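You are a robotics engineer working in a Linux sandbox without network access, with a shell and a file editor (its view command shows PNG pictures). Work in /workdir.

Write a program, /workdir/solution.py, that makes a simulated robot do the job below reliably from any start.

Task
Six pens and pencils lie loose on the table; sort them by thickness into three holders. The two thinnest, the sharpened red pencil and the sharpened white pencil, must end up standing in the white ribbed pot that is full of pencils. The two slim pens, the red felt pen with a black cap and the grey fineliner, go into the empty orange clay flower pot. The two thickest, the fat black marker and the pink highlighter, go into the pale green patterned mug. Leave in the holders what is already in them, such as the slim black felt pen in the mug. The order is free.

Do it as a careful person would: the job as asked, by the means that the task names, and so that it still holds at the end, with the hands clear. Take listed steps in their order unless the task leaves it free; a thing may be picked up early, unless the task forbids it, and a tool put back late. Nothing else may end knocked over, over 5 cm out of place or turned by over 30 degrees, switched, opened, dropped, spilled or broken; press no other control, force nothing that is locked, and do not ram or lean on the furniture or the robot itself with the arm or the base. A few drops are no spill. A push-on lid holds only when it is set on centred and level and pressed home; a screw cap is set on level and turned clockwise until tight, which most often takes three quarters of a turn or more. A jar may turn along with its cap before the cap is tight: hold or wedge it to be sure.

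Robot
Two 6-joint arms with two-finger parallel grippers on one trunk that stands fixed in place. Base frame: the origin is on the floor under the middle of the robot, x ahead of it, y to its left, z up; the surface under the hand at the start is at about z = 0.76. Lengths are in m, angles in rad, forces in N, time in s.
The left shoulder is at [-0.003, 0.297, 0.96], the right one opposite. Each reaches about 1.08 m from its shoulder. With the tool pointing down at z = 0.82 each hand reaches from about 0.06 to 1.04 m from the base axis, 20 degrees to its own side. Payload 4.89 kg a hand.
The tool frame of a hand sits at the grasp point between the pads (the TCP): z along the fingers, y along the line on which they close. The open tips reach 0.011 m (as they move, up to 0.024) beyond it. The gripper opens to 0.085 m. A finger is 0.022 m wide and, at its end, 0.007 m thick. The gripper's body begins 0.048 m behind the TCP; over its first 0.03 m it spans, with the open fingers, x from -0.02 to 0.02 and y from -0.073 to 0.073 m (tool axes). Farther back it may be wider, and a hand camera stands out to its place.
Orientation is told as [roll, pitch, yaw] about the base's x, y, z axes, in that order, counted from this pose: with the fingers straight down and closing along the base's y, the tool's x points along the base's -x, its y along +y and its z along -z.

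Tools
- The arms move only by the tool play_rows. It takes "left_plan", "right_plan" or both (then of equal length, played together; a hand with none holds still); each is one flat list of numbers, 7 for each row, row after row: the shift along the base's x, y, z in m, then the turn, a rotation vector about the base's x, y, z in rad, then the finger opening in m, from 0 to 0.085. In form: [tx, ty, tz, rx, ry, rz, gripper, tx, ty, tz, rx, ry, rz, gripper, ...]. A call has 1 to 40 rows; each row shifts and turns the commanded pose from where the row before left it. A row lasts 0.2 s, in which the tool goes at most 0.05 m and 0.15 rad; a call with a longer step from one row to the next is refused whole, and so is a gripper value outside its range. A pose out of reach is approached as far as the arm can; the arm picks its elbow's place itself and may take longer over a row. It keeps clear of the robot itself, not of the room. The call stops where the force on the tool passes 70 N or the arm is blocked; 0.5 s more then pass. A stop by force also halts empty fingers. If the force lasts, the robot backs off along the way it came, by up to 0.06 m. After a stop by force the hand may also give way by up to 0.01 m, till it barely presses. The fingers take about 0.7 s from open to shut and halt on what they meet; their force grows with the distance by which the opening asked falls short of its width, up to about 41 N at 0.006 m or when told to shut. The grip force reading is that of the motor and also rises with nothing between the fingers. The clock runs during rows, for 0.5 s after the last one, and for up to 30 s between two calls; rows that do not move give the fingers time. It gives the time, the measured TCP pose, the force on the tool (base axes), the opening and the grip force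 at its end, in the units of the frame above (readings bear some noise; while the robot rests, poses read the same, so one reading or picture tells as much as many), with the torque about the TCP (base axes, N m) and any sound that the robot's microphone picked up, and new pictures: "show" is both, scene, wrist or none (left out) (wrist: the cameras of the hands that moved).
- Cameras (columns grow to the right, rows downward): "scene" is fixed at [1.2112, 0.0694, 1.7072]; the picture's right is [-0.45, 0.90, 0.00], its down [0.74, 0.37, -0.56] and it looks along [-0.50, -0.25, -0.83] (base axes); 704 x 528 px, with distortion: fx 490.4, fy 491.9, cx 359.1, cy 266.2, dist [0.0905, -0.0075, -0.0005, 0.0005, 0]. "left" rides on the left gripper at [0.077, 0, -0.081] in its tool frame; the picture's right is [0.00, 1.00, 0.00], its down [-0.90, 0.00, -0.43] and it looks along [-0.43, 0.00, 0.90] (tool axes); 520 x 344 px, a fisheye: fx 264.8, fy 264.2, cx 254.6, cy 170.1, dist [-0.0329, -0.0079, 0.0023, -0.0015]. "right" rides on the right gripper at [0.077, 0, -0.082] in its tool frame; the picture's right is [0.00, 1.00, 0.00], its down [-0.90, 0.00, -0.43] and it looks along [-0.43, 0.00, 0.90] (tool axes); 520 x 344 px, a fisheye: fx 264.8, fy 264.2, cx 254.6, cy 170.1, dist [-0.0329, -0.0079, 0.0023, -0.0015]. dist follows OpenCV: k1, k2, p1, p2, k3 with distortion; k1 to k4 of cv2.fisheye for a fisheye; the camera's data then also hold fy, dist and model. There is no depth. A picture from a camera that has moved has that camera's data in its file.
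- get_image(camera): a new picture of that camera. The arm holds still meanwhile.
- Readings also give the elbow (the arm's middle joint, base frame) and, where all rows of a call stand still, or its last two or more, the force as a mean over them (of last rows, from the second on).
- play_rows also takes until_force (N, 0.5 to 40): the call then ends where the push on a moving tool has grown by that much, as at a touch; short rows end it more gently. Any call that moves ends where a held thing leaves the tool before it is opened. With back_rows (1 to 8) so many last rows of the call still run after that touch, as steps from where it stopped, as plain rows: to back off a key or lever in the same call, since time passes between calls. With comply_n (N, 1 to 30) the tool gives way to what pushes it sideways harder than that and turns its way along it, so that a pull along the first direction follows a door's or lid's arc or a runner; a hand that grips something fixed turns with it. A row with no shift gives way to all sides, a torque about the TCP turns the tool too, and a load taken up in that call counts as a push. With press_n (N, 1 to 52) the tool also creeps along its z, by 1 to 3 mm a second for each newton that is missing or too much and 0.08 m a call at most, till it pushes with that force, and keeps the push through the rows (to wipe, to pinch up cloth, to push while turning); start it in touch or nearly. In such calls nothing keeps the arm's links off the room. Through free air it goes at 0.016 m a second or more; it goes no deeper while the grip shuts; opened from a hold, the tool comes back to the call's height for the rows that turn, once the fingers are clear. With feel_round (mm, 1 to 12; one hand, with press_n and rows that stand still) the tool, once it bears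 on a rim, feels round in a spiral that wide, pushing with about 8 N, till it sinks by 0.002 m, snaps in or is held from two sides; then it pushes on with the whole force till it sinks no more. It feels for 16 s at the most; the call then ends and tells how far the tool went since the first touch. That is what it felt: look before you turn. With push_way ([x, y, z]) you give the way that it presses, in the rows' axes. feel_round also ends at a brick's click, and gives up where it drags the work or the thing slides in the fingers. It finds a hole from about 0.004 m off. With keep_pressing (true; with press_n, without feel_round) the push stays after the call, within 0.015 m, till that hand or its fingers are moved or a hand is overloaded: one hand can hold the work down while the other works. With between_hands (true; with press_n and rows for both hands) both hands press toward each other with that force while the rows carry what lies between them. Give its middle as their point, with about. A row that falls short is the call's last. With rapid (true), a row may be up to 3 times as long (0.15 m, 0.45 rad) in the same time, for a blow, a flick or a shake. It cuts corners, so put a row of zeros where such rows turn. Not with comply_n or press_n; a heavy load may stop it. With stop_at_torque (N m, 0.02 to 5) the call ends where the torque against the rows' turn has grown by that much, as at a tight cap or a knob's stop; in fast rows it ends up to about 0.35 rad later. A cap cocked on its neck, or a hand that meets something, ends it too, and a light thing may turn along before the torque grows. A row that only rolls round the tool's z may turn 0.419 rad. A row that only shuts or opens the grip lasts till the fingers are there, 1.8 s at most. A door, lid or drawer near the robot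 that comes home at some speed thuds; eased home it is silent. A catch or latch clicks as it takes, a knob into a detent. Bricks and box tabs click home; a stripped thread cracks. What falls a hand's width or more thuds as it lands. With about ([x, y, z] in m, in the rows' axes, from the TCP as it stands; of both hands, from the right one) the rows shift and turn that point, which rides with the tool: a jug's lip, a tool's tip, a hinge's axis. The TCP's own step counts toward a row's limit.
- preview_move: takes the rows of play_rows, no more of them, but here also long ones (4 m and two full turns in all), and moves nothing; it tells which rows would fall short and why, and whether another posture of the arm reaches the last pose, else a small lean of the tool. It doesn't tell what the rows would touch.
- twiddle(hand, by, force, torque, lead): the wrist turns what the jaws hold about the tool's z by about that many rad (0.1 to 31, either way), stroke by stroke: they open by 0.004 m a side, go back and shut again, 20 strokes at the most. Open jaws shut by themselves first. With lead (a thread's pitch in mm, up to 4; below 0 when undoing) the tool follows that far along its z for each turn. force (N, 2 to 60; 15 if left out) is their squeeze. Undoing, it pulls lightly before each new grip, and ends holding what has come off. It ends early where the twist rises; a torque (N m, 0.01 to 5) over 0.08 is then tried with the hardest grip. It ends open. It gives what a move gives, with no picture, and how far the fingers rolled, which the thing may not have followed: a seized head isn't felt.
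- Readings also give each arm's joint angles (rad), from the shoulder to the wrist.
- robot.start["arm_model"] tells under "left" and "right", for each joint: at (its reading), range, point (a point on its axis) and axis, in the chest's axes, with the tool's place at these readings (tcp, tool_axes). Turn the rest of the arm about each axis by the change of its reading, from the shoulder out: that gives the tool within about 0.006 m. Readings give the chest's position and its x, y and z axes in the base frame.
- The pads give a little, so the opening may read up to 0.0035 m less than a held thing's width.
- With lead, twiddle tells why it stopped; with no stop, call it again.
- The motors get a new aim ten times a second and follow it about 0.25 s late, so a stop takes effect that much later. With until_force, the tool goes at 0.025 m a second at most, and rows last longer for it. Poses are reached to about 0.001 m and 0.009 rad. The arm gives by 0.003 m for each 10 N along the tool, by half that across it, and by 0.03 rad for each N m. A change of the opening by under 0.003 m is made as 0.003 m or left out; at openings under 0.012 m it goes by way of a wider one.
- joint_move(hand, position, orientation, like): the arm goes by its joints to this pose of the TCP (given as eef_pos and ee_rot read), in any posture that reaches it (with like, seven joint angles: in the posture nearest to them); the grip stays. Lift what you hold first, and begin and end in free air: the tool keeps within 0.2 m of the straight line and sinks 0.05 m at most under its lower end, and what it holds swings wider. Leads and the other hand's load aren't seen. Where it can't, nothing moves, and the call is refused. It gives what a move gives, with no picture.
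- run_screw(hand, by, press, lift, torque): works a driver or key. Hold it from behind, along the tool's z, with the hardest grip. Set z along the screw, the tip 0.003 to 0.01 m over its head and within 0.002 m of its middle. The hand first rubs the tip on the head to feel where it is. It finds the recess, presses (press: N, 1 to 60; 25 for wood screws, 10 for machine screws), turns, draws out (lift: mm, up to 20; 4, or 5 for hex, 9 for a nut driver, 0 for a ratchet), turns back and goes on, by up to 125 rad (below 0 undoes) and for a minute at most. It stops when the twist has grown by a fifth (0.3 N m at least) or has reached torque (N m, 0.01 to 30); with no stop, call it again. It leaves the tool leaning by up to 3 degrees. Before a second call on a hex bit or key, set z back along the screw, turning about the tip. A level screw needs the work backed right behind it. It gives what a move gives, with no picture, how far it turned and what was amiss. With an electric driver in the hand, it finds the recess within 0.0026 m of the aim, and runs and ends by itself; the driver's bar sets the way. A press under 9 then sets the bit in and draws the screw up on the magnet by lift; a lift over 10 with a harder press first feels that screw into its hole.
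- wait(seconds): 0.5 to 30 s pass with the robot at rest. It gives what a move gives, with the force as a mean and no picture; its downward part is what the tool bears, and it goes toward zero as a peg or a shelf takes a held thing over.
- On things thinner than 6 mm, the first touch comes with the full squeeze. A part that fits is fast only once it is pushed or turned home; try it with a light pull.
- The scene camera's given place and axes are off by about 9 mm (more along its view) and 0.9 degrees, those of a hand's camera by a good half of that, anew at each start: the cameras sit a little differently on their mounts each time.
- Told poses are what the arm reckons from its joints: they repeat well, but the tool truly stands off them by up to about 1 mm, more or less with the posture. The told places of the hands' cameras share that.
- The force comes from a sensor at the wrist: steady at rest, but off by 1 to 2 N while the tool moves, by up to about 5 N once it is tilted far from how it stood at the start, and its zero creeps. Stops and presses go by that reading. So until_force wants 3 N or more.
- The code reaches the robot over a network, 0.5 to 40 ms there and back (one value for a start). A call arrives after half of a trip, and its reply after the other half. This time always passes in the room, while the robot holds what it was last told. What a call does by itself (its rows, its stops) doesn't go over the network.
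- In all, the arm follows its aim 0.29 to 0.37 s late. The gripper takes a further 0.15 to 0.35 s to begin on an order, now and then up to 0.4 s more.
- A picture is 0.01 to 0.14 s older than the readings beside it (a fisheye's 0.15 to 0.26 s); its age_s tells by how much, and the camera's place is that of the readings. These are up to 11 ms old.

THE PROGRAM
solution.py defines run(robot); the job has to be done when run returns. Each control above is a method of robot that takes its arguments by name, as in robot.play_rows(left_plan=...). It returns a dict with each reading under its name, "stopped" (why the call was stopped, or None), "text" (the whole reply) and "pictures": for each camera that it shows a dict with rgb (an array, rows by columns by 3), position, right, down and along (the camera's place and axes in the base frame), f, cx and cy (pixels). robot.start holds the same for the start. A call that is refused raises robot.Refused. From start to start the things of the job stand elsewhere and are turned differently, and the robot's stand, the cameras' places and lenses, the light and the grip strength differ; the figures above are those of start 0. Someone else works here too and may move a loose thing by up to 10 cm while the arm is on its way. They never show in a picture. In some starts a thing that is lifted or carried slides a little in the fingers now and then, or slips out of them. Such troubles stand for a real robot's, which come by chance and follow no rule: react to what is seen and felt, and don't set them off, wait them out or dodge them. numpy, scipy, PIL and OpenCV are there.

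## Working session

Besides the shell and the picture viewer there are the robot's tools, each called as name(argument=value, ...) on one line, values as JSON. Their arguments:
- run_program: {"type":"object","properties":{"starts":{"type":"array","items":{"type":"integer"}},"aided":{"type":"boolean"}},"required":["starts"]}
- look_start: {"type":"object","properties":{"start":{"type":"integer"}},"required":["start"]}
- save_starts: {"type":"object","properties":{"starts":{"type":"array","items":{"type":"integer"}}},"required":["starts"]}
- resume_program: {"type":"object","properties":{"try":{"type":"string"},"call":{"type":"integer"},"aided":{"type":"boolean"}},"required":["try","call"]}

Start 0 reads:
clock: 0.0
left_eef_pos: [0.4711, 0.0565, 1.1513]
left_ee_rot: [0.0, 0.0, 0.0]
left_contact_force: [0.0, 0.0, 0.0]
left_moment: [0.0, 0.0, 0.0]
left_width: 0.0851
left_grasp_force: 0.0
left_joint angles: [0.476, 0.094, 0.0, 1.45, 1.545, 1.571, 0.476]
left_elbow: [0.092, 0.3949, 1.3829]
right_eef_pos: [0.5488, -0.4393, 1.1381]
right_ee_rot: [0.0, 0.0, 0.0]
right_contact_force: [0.0, 0.0, 0.0]
right_moment: [0.0, 0.0, 0.0]
right_width: 0.0851
right_grasp_force: 0.1
right_joint angles: [-0.316, -0.051, 0.0, 1.632, 1.581, 1.571, -0.318]
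right_elbow: [0.0421, -0.4072, 1.3838]
chest position: [0.0, -0.0, 0.9599]
chest axes: [[1.0, 0.0, 0.0], [0.0, 1.0, 0.0], [0.0, 0.0, 1.0]]
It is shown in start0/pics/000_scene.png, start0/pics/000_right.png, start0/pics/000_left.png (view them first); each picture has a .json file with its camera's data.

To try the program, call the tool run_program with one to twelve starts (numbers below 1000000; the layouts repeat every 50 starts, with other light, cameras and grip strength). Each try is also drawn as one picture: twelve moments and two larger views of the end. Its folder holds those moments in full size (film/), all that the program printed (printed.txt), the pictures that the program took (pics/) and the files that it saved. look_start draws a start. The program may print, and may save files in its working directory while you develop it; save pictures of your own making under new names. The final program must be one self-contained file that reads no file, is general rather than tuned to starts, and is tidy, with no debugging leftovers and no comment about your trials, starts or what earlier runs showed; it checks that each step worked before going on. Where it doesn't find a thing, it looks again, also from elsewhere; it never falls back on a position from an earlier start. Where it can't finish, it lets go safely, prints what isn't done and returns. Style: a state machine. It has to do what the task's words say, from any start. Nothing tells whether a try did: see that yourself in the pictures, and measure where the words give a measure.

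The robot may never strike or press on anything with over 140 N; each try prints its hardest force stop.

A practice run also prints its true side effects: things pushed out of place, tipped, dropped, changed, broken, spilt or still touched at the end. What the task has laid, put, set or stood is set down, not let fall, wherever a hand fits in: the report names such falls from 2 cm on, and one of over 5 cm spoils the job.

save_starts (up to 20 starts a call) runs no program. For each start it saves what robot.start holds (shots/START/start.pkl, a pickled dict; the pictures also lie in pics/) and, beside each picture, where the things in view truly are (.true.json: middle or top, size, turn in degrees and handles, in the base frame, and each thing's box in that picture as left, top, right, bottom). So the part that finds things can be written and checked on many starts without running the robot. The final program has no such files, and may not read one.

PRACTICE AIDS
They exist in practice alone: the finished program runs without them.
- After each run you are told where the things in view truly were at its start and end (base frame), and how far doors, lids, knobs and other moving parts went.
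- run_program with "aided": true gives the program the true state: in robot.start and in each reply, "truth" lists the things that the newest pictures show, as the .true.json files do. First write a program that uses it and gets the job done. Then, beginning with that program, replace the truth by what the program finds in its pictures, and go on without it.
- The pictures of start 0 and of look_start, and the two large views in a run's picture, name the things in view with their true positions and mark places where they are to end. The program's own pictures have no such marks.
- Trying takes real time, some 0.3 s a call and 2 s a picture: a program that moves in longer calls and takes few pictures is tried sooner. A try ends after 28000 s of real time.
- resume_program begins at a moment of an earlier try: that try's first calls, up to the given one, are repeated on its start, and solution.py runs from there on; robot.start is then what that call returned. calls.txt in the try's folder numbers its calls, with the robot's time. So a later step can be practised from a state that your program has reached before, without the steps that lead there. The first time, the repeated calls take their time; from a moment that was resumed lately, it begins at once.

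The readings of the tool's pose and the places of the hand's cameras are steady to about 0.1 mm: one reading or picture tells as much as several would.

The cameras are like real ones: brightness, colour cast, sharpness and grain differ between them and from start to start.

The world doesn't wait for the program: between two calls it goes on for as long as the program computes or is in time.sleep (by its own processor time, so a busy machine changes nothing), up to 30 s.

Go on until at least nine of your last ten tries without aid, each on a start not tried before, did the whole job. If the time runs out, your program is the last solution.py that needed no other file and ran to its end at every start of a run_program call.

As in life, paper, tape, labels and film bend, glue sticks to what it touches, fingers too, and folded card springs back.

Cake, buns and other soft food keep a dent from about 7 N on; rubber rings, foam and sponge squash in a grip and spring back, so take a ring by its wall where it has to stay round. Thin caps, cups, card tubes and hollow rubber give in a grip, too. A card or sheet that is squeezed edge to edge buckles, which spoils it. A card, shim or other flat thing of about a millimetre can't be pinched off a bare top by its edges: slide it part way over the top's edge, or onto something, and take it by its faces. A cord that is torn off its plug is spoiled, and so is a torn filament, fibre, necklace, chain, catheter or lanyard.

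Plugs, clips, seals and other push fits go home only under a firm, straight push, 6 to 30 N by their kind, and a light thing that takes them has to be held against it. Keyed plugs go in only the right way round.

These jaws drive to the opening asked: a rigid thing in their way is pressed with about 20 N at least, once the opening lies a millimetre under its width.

```bash
cd /workdir; ls -laR . | head -50; cat start0/pics/*.json; nproc; free -g; python3 -V; python3 -c "import numpy, scipy, cv2, PIL; print(numpy.__version__, scipy.__version__, cv2.__version__, PIL.__version__)"; pip list 2>/dev/null
```

```text
.:
total 16
drwxr-xr-x  4 agent agent 4096 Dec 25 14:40 .
drwxr-xr-x 22 root  root  4096 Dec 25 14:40 ..
drwxr-xr-x  2 agent agent 4096 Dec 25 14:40 pics
drwxr-xr-x  3 agent agent 4096 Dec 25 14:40 start0

./pics:
total 8
drwxr-xr-x 2 agent agent 4096 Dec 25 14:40 .
drwxr-xr-x 4 agent agent 4096 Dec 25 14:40 ..

./start0:
total 12
drwxr-xr-x 3 agent agent 4096 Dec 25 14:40 .
drwxr-xr-x 4 agent agent 4096 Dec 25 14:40 ..
drwxr-xr-x 2 agent agent 4096 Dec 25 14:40 pics

./start0/pics:
total 1176
drwxr-xr-x 2 agent agent   4096 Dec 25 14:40 .
drwxr-xr-x 3 agent agent   4096 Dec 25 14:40 ..
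-rw-r--r-- 1 agent agent    273 Jan  1  1970 000_left.json
-rw-r--r-- 1 agent agent 282580 Jan  1  1970 000_left.png
-rw-r--r-- 1 agent agent    274 Jan  1  1970 000_right.json
-rw-r--r-- 1 agent agent 312988 Jan  1  1970 000_right.png
-rw-r--r-- 1 agent agent    276 Jan  1  1970 000_scene.json
-rw-r--r-- 1 agent agent 583697 Jan  1  1970 000_scene.png
{"position": [0.3933, 0.0563, 1.232], "right": [-0.0005, 1.0, -0.0014], "down": [0.9024, 0.0011, 0.4309], "along": [0.4309, -0.0011, -0.9024], "f": 264.8, "cx": 254.6, "cy": 170.1, "fy": 264.2, "dist": [-0.0329, -0.0079, 0.0023, -0.0015], "model": "fisheye", "age_s": 0.19}{"position": [0.4711, -0.4396, 1.2195], "right": [-0.0014, 1.0, -0.0016], "down": [0.9026, 0.002, 0.4304], "along": [0.4304, -0.0008, -0.9026], "f": 264.8, "cx": 254.6, "cy": 170.1, "fy": 264.2, "dist": [-0.0329, -0.0079, 0.0023, -0.0015], "model": "fisheye", "age_s": 0.24}{"position": [1.2112, 0.0694, 1.7072], "right": [-0.4461, 0.895, 0.0], "down": [0.7432, 0.3704, -0.5572], "along": [-0.4987, -0.2486, -0.8304], "f": 490.4, "cx": 359.1, "cy": 266.2, "fy": 491.9, "dist": [0.0905, -0.0075, -0.0005, 0.0005, 0], "model": "radial", "age_s": 0.028}2
               total        used        free      shared  buff/cache   available
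Mem:               3           0           3           0           0           3
Swap:              0           0           0
Python 3.13.15
2.3.5 1.16.1 4.12.0 12.3.0
```

View /workdir/start0/pics/000_scene.png

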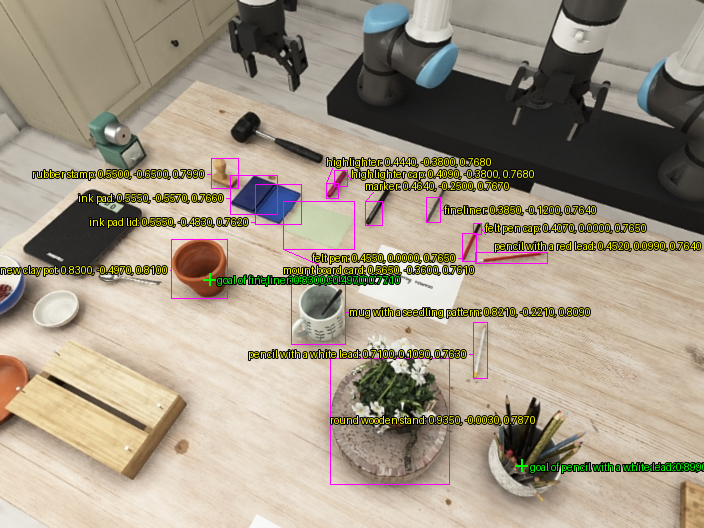

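View /workdir/start0/pics/000_left.png

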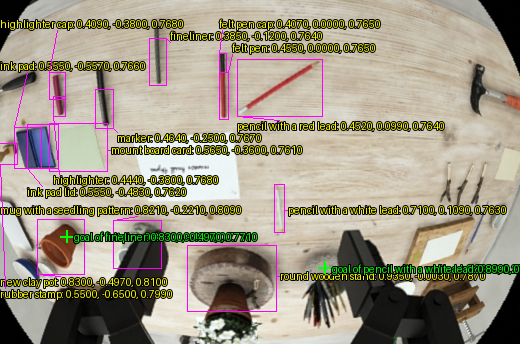

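View /workdir/start0/pics/000_right.png

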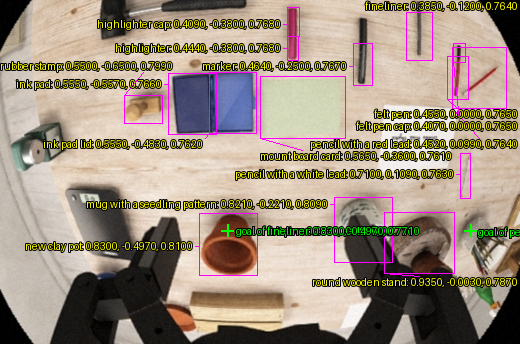

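save_starts(starts=[0,1,2,3,4,5,6,7,8,9,10,11,12,13,14,15,16,17,18,19])

```text
shots/0: start.pkl, pics/000_scene.true.json, pics/000_right.true.json, pics/000_left.true.json
shots/1: start.pkl, pics/000_scene.true.json, pics/000_right.true.json, pics/000_left.true.json
shots/2: start.pkl, pics/000_scene.true.json, pics/000_right.true.json, pics/000_left.true.json
shots/3: start.pkl, pics/000_scene.true.json, pics/000_right.true.json, pics/000_left.true.json
shots/4: start.pkl, pics/000_scene.true.json, pics/000_right.true.json, pics/000_left.true.json
shots/5: start.pkl, pics/000_scene.true.json, pics/000_right.true.json, pics/000_left.true.json
shots/6: start.pkl, pics/000_scene.true.json, pics/000_right.true.json, pics/000_left.true.json
shots/7: start.pkl, pics/000_scene.true.json, pics/000_right.true.json, pics/000_left.true.json
shots/8: start.pkl, pics/000_scene.true.json, pics/000_right.true.json, pics/000_left.true.json
shots/9: start.pkl, pics/000_scene.true.json, pics/000_right.true.json, pics/000_left.true.json
shots/10: start.pkl, pics/000_scene.true.json, pics/000_right.true.json, pics/000_left.true.json
shots/11: start.pkl, pics/000_scene.true.json, pics/000_right.true.json, pics/000_left.true.json
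shots/12: start.pkl, pics/000_scene.true.json, pics/000_right.true.json, pics/000_left.true.json
shots/13: start.pkl, pics/000_scene.true.json, pics/000_right.true.json, pics/000_left.true.json
shots/14: start.pkl, pics/000_scene.true.json, pics/000_right.true.json, pics/000_left.true.json
shots/15: start.pkl, pics/000_scene.true.json, pics/000_right.true.json, pics/000_left.true.json
shots/16: start.pkl, pics/000_scene.true.json, pics/000_right.true.json, pics/000_left.true.json
shots/17: start.pkl, pics/000_scene.true.json, pics/000_right.true.json, pics/000_left.true.json
shots/18: start.pkl, pics/000_scene.true.json, pics/000_right.true.json, pics/000_left.true.json
shots/19: start.pkl, pics/000_scene.true.json, pics/000_right.true.json, pics/000_left.true.json
```

save_starts(starts=[20,21,22,23,24,25,26,27,28,29,30,31,32,33,34,35,36,37,38,39])

```text
shots/20: start.pkl, pics/000_scene.true.json, pics/000_right.true.json, pics/000_left.true.json
shots/21: start.pkl, pics/000_scene.true.json, pics/000_right.true.json, pics/000_left.true.json
shots/22: start.pkl, pics/000_scene.true.json, pics/000_right.true.json, pics/000_left.true.json
shots/23: start.pkl, pics/000_scene.true.json, pics/000_right.true.json, pics/000_left.true.json
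shots/24: start.pkl, pics/000_scene.true.json, pics/000_right.true.json, pics/000_left.true.json
shots/25: start.pkl, pics/000_scene.true.json, pics/000_right.true.json, pics/000_left.true.json
shots/26: start.pkl, pics/000_scene.true.json, pics/000_right.true.json, pics/000_left.true.json
shots/27: start.pkl, pics/000_scene.true.json, pics/000_right.true.json, pics/000_left.true.json
shots/28: start.pkl, pics/000_scene.true.json, pics/000_right.true.json, pics/000_left.true.json
shots/29: start.pkl, pics/000_scene.true.json, pics/000_right.true.json, pics/000_left.true.json
shots/30: start.pkl, pics/000_scene.true.json, pics/000_right.true.json, pics/000_left.true.json
shots/31: start.pkl, pics/000_scene.true.json, pics/000_right.true.json, pics/000_left.true.json
shots/32: start.pkl, pics/000_scene.true.json, pics/000_right.true.json, pics/000_left.true.json
shots/33: start.pkl, pics/000_scene.true.json, pics/000_right.true.json, pics/000_left.true.json
shots/34: start.pkl, pics/000_scene.true.json, pics/000_right.true.json, pics/000_left.true.json
shots/35: start.pkl, pics/000_scene.true.json, pics/000_right.true.json, pics/000_left.true.json
shots/36: start.pkl, pics/000_scene.true.json, pics/000_right.true.json, pics/000_left.true.json
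shots/37: start.pkl, pics/000_scene.true.json, pics/000_right.true.json, pics/000_left.true.json
shots/38: start.pkl, pics/000_scene.true.json, pics/000_right.true.json, pics/000_left.true.json
shots/39: start.pkl, pics/000_scene.true.json, pics/000_right.true.json, pics/000_left.true.json
```

```bash
cd /workdir; ls -la shots/0 shots/0/pics; cat shots/0/pics/000_scene.true.json; python3 -c "
import pickle
d=pickle.load(open('shots/0/start.pkl','rb'))
for k,v in d.items():
    if k=='pictures':
        for c,p in v.items(): print(c,{a:(b if a!='rgb' else b.shape) for a,b in p.items()})
    else: print(k,repr(v))
"
```

```text
shots/0:
total 2156
drwxr-xr-x  3 agent agent    4096 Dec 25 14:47 .
drwxr-xr-x 42 agent agent    4096 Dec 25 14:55 ..
drwxr-xr-x  2 agent agent    4096 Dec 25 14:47 pics
-rw-r--r--  1 agent agent 2193339 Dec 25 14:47 start.pkl

shots/0/pics:
total 1108
drwxr-xr-x 2 agent agent   4096 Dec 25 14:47 .
drwxr-xr-x 3 agent agent   4096 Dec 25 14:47 ..
-rw-r--r-- 1 agent agent    273 Jan  1  1970 000_left.json
-rw-r--r-- 1 agent agent 252226 Jan  1  1970 000_left.png
-rw-r--r-- 1 agent agent   2782 Jan  1  1970 000_left.true.json
-rw-r--r-- 1 agent agent    274 Jan  1  1970 000_right.json
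-rw-r--r-- 1 agent agent 291080 Jan  1  1970 000_right.png
-rw-r--r-- 1 agent agent   2788 Jan  1  1970 000_right.true.json
-rw-r--r-- 1 agent agent    276 Jan  1  1970 000_scene.json
-rw-r--r-- 1 agent agent 550201 Jan  1  1970 000_scene.png
-rw-r--r-- 1 agent agent   2806 Jan  1  1970 000_scene.true.json
{"time_s": 0.0, "things": [{"name": "pencil with a red lead", "centre": [0.452, 0.099, 0.764], "size": [0.176, 0.007, 0.007], "yaw": 125.0, "tilt": 0, "foot_top_z": [0.76, 0.767], "box": [475, 252, 547, 263]}, {"name": "pencil pot", "top": [0.899, 0.238, 0.767], "size": [0.067, 0.067], "yaw": -90.0}, {"name": "round wooden stand", "centre": [0.935, -0.003, 0.787], "size": [0.217, 0.217, 0.055], "yaw": -90.0, "tilt": 0, "foot_top_z": [0.76, 0.815], "box": [330, 358, 449, 484]}, {"name": "pencil with a white lead", "centre": [0.71, 0.109, 0.763], "size": [0.133, 0.007, 0.007], "yaw": -172.0, "tilt": 0, "foot_top_z": [0.76, 0.767], "box": [473, 322, 487, 378]}, {"name": "marker", "centre": [0.464, -0.25, 0.767], "size": [0.014, 0.014, 0.098], "yaw": -90.0, "tilt": 90, "foot_top_z": [0.76, 0.775], "box": [365, 201, 382, 225]}, {"name": "mug with a seedling pattern", "centre": [0.821, -0.221, 0.809], "size": [0.128, 0.092, 0.098], "yaw": -20.0, "tilt": 0, "foot_top_z": [0.76, 0.858], "box": [291, 283, 345, 344]}, {"name": "highlighter", "centre": [0.444, -0.38, 0.768], "size": [0.015, 0.015, 0.066], "yaw": -90.0, "tilt": 89, "foot_top_z": [0.76, 0.776], "box": [326, 183, 338, 198]}, {"name": "felt pen", "centre": [0.455, 0.0, 0.765], "size": [0.009, 0.009, 0.11], "yaw": -90.0, "tilt": 90, "foot_top_z": [0.76, 0.769], "box": [462, 233, 476, 261]}, {"name": "new clay pot", "centre": [0.83, -0.497, 0.81], "size": [0.11, 0.11, 0.1], "yaw": -55.0, "tilt": 0, "foot_top_z": [0.76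, 0.86], "box": [171, 239, 227, 298]}, {"name": "fineliner", "centre": [0.385, -0.12, 0.764], "size": [0.008, 0.008, 0.109], "yaw": -90.0, "tilt": 90, "foot_top_z": [0.76, 0.768], "box": [426, 197, 440, 222]}, {"name": "ink pad lid", "centre": [0.555, -0.483, 0.762], "moves": "turns", "axis": [-1.0, 0.0, 0.0], "pivot": [0.555, -0.52, 0.768], "now": 180.0, "shut_open": [0.0, 180.0], "box": [255, 184, 301, 224]}, {"name": "mount board card", "centre": [0.565, -0.36, 0.761], "size": [0.148, 0.105, 0.001], "yaw": -87.0, "tilt": 0, "foot_top_z": [0.76, 0.761], "box": [283, 201, 354, 249]}, {"name": "ink pad", "centre": [0.555, -0.557, 0.766], "size": [0.11, 0.072, 0.012], "yaw": 0.0, "tilt": 0, "foot_top_z": [0.76, 0.772], "box": [230, 175, 277, 214]}, {"name": "felt pen cap", "centre": [0.407, 0.0, 0.765], "size": [0.009, 0.009, 0.034], "yaw": -90.0, "tilt": 90, "foot_top_z": [0.76, 0.769], "box": [473, 223, 481, 234]}, {"name": "highlighter cap", "centre": [0.409, -0.38, 0.768], "size": [0.016, 0.016, 0.052], "yaw": -90.0, "tilt": 89, "foot_top_z": [0.76, 0.776], "box": [334, 170, 347, 186]}, {"name": "rubber stamp", "centre": [0.55, -0.65, 0.799], "size": [0.062, 0.032, 0.078], "yaw": -90.0, "tilt": 0, "foot_top_z": [0.76, 0.838], "handles": [[0.55, -0.65, 0.821]], "box": [211, 158, 238, 188]}]}stopped None
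text 'clock: 0.0\nleft_eef_pos: [0.4711, 0.0565, 1.1513]\nleft_ee_rot: [0.0, 0.0, 0.0]\nleft_contact_force: [0.0, 0.0, 0.0]\nleft_moment: [0.0, 0.0, 0.0]\nleft_width: 0.0851\nleft_grasp_force: 0.0\nleft_joint angles: [0.476, 0.094, 0.0, 1.45, 1.545, 1.571, 0.476]\nleft_elbow: [0.092, 0.3949, 1.3829]\nright_eef_pos: [0.5488, -0.4393, 1.1381]\nright_ee_rot: [0.0, 0.0, 0.0]\nright_contact_force: [0.0, 0.0, 0.0]\nright_moment: [0.0, 0.0, 0.0]\nright_width: 0.0851\nright_grasp_force: 0.1\nright_joint angles: [-0.316, -0.051, 0.0, 1.632, 1.581, 1.571, -0.318]\nright_elbow: [0.0421, -0.4072, 1.3838]\nchest position: [0.0, -0.0, 0.9599]\nchest axes: [[1.0, 0.0, 0.0], [0.0, 1.0, 0.0], [0.0, 0.0, 1.0]]'
clock 0.0
left_eef_pos [0.4711, 0.0565, 1.1513]
left_ee_rot [0.0, 0.0, 0.0]
left_contact_force [0.0, 0.0, 0.0]
left_moment [0.0, 0.0, 0.0]
left_width 0.0851
left_grasp_force 0.0
left_joint angles [0.476, 0.094, 0.0, 1.45, 1.545, 1.571, 0.476]
left_elbow [0.092, 0.3949, 1.3829]
right_eef_pos [0.5488, -0.4393, 1.1381]
right_ee_rot [0.0, 0.0, 0.0]
right_contact_force [0.0, 0.0, 0.0]
right_moment [0.0, 0.0, 0.0]
right_width 0.0851
right_grasp_force 0.1
right_joint angles [-0.316, -0.051, 0.0, 1.632, 1.581, 1.571, -0.318]
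right_elbow [0.0421, -0.4072, 1.3838]
chest position [0.0, -0.0, 0.9599]
chest axes [[1.0, 0.0, 0.0], [0.0, 1.0, 0.0], [0.0, 0.0, 1.0]]
scene {'position': array([1.2112, 0.0694, 1.7072]), 'right': array([-0.4461,  0.895 ,  0.    ]), 'down': array([ 0.7432,  0.3704, -0.5572]), 'along': array([-0.4987, -0.2486, -0.8304]), 'f': 490.4, 'cx': 359.1, 'cy': 266.2, 'fy': 491.9, 'dist': array([ 0.0905, -0.0075, -0.0005,  0.0005,  0.    ]), 'model': 'radial', 'age_s': 0.028, 'rgb': (528, 704, 3)}
right {'position': array([ 0.4711, -0.4396,  1.2195]), 'right': array([-0.0014,  1.    , -0.0016]), 'down': array([0.9026, 0.002 , 0.4304]), 'along': array([ 4.304e-01, -8.000e-04, -9.026e-01]), 'f': 264.8, 'cx': 254.6, 'cy': 170.1, 'fy': 264.2, 'dist': array([-0.0329, -0.0079,  0.0023, -0.0015]), 'model': 'fisheye', 'age_s': 0.24, 'rgb': (344, 520, 3)}
left {'position': array([0.3933, 0.0563, 1.232 ]), 'right': array([-5.0e-04,  1.0e+00, -1.4e-03]), 'down': array([0.9024, 0.0011, 0.4309]), 'along': array([ 0.4309, -0.0011, -0.9024]), 'f': 264.8, 'cx': 254.6, 'cy': 170.1, 'fy': 264.2, 'dist': array([-0.0329, -0.0079,  0.0023, -0.0015]), 'model': 'fisheye', 'age_s': 0.19, 'rgb': (344, 520, 3)}
arm_model {'left': {'at': [0.47735, 0.09407, 0.0, 1.45072, 1.54549, 1.57045, 0.47735], 'range': [[-2.96706, 2.96706], [-1.65806, 1.95477], [0.0, 0.0], [0.03491, 2.86234], [-1.15192, 4.76475], [-2.96706, 2.96706], [-3.05433, 3.05433]], 'point': [[0.06, 0.42, 0.0], [-0.0034, 0.2974, 0.0], [-0.0034, 0.2974, 0.0], [0.0923, 0.3954, 0.4231], [0.4403, 0.2154, 0.4333], [0.382, 0.1026, 0.4333], [0.4709, 0.0566, 0.3333]], 'axis': [[0.0, 0.0, -1.0], [0.4594, 0.8882, 0.0], [0.0, 0.0, 0.0], [0.4594, 0.8882, 0.0], [-0.4594, -0.8882, 0.0], [0.8882, -0.4594, 0.0005], [-0.0003, 0.0005, 1.0]], 'slides': [False, False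, False, False, False, False, False], 'tcp': [0.4709, 0.0565, 0.1913], 'tool_axes': [[-1.0, 0.0, -0.0003], [0.0, 1.0, -0.0005], [0.0003, -0.0005, -1.0]]}, 'right': {'at': [-0.3166, -0.05061, 0.0, 1.63241, 1.58179, 1.57167, -0.31748], 'range': [[-2.96706, 2.96706], [-1.65806, 1.95477], [0.0, 0.0], [0.03491, 2.86234], [-1.15192, 4.76475], [-2.96706, 2.96706], [-3.05433, 3.05433]], 'point': [[0.06, -0.42, 0.0], [0.103, -0.2889, 0.0], [0.103, -0.2889, 0.0], [0.0417, -0.4066, 0.4245], [0.4142, -0.5287, 0.4201], [0.4538, -0.408, 0.4201], [0.5488, -0.4392, 0.3201]], 'axis': [[0.0, 0.0, 1.0], [0.3114, 0.9503, 0.0], [0.0, 0.0, 0.0], [0.3114, 0.9503, 0.0], [-0.3114, -0.9503, 0.0], [-0.9503, 0.3114, 0.0], [-0.0003, -0.0007, -1.0]], 'slides': [False, False, False, False, False, False, False], 'tcp': [0.5487, -0.4393, 0.1781], 'tool_axes': [[-1.0, -0.0007, 0.0003], [-0.0007, 1.0, -0.0007], [-0.0003, -0.0007, -1.0]]}}
```

```bash
cd /workdir; mkdir -p v; cat > mosaic.py <<'E'
import sys, cv2, numpy as np
def mosaic(files, cols, out, scale=1.0, labels=None):
    ims=[cv2.imread(f) if isinstance(f,str) else f for f in files]
    ims=[cv2.resize(i,None,fx=scale,fy=scale,interpolation=cv2.INTER_CUBIC if scale>1 else cv2.INTER_AREA) for i in ims]
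    h=max(i.shape[0] for i in ims); w=max(i.shape[1] for i in ims)
    rows=(len(ims)+cols-1)//cols
    M=np.zeros((rows*h,cols*w,3),np.uint8)
    for k,i in enumerate(ims):
        M[(k//cols)*h:(k//cols)*h+i.shape[0],(k%cols)*w:(k%cols)*w+i.shape[1]]=i
        if labels: cv2.putText(M,str(labels[k]),((k%cols)*w+5,(k//cols)*h+20),0,0.6,(0,255,255),2)
    cv2.imwrite(out,M)
E
python3 -c "
from mosaic import *
mosaic([f'shots/{i}/pics/000_scene.png' for i in range(0,6)],3,'v/m0.png',1,list(range(6)))
mosaic([f'shots/{i}/pics/000_scene.png' for i in range(6,12)],3,'v/m1.png',1,list(range(6,12)))
mosaic([f'shots/0/pics/000_scene.png'],1,'v/s0.png',2.5)
"
python3 - <<'E'
import json
names=['pencil with a red lead','pencil with a white lead','felt pen','felt pen cap','fineliner','marker','highlighter','highlighter cap','pencil pot','new clay pot','mug with a seedling pattern','round wooden stand','mount board card','ink pad','rubber stamp']
allT={}
for s in range(40):
    T={}
    for c in ['scene','left','right']:
        for t in json.load(open(f'/workdir/shots/{s}/pics/000_{c}.true.json'))['things']:
            T.setdefault(t['name'],t)
    allT[s]=T
print(set(n for T in allT.values() for n in T))
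import numpy as np
for n in names:
    A=np.array([list(T[n].get('centre',T[n].get('top')))+[T[n]['yaw']] for T in allT.values() if n in T])
    print(n,len(A),A.min(0),A.max(0), set(tuple(T[n]['size']) for T in allT.values() if n in T))
E
```

```text
{'pencil with a black lead', 'rubber stamp', 'felt pen cap', 'right-hand viola flower', 'ink pad lid', 'round wooden stand', 'pencil with a sky blue lead', 'high middle viola flower', 'mount board card', 'fineliner', 'marker cap', 'pencil with a light blue lead', 'new clay pot', 'nine-b graphite pencil', 'mug with a seedling pattern', 'felt pen', 'pencil with a red lead', 'scribbled paper sheet', 'front left viola flower', 'pencil with a dark grey lead', 'hb graphite pencil', 'highlighter cap', 'ink pad', 'pencil with a white lead', 'pencil with a violet lead', 'pencil pot', 'highlighter', 'marker', 'lowest front viola flower', 'low left viola flower'}
pencil with a red lead 40 [ 3.64e-01  9.90e-02  7.64e-01 -1.63e+02] [  0.775   0.525   0.764 165.   ] {(0.176, 0.007, 0.007)}
pencil with a white lead 40 [ 2.52e-01  6.50e-02  7.63e-01 -1.78e+02] [  0.717   0.48    0.763 175.   ] {(0.133, 0.007, 0.007)}
felt pen 40 [  0.405   0.      0.765 -90.   ] [  0.455   0.1     0.765 -90.   ] {(0.009, 0.009, 0.11)}
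felt pen cap 11 [   0.357   -0.222    0.765 -121.   ] [8.67e-01 1.00e-01 8.61e-01 1.62e+02] {(0.009, 0.009, 0.034), (0.01, 0.01, 0.034)}
fineliner 40 [  0.335  -0.12    0.764 -90.   ] [ 3.85e-01 -2.00e-02  7.64e-01 -9.00e+01] {(0.008, 0.008, 0.109)}
marker 40 [  0.414  -0.25    0.767 -90.   ] [  0.464  -0.15    0.767 -90.   ] {(0.014, 0.014, 0.098)}
highlighter 40 [  0.394  -0.38    0.768 -90.   ] [  0.444  -0.28    0.768 -90.   ] {(0.015, 0.015, 0.066)}
highlighter cap 12 [  0.359  -0.38    0.768 -90.   ] [  0.409  -0.28    0.768 -90.   ] {(0.016, 0.016, 0.052)}
pencil pot 33 [  0.849   0.238   0.767 -90.   ] [  0.899   0.338   0.767 -90.   ] {(0.067, 0.067)}
new clay pot 40 [   0.649   -0.57     0.81  -178.   ] [ 8.64e-01 -1.56e-01  8.10e-01  1.68e+02] {(0.11, 0.11, 0.1)}
mug with a seedling pattern 40 [   0.739   -0.236    0.809 -178.   ] [ 1.049e+00 -9.300e-02  8.090e-01  1.710e+02] {(0.128, 0.092, 0.098)}
round wooden stand 40 [ 8.85e-01 -3.00e-03  7.87e-01 -9.00e+01] [  0.935   0.097   0.787 -90.   ] {(0.217, 0.217, 0.055)}
mount board card 29 [  0.515  -0.36    0.761 -87.   ] [  0.565  -0.26    0.761 -87.   ] {(0.148, 0.105, 0.001)}
ink pad 4 [ 0.505 -0.557  0.766  0.   ] [ 0.555 -0.507  0.766  0.   ] {(0.11, 0.072, 0.012)}
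rubber stamp 1 [  0.55   -0.65    0.799 -90.   ] [  0.55   -0.65    0.799 -90.   ] {(0.062, 0.032, 0.078)}
```

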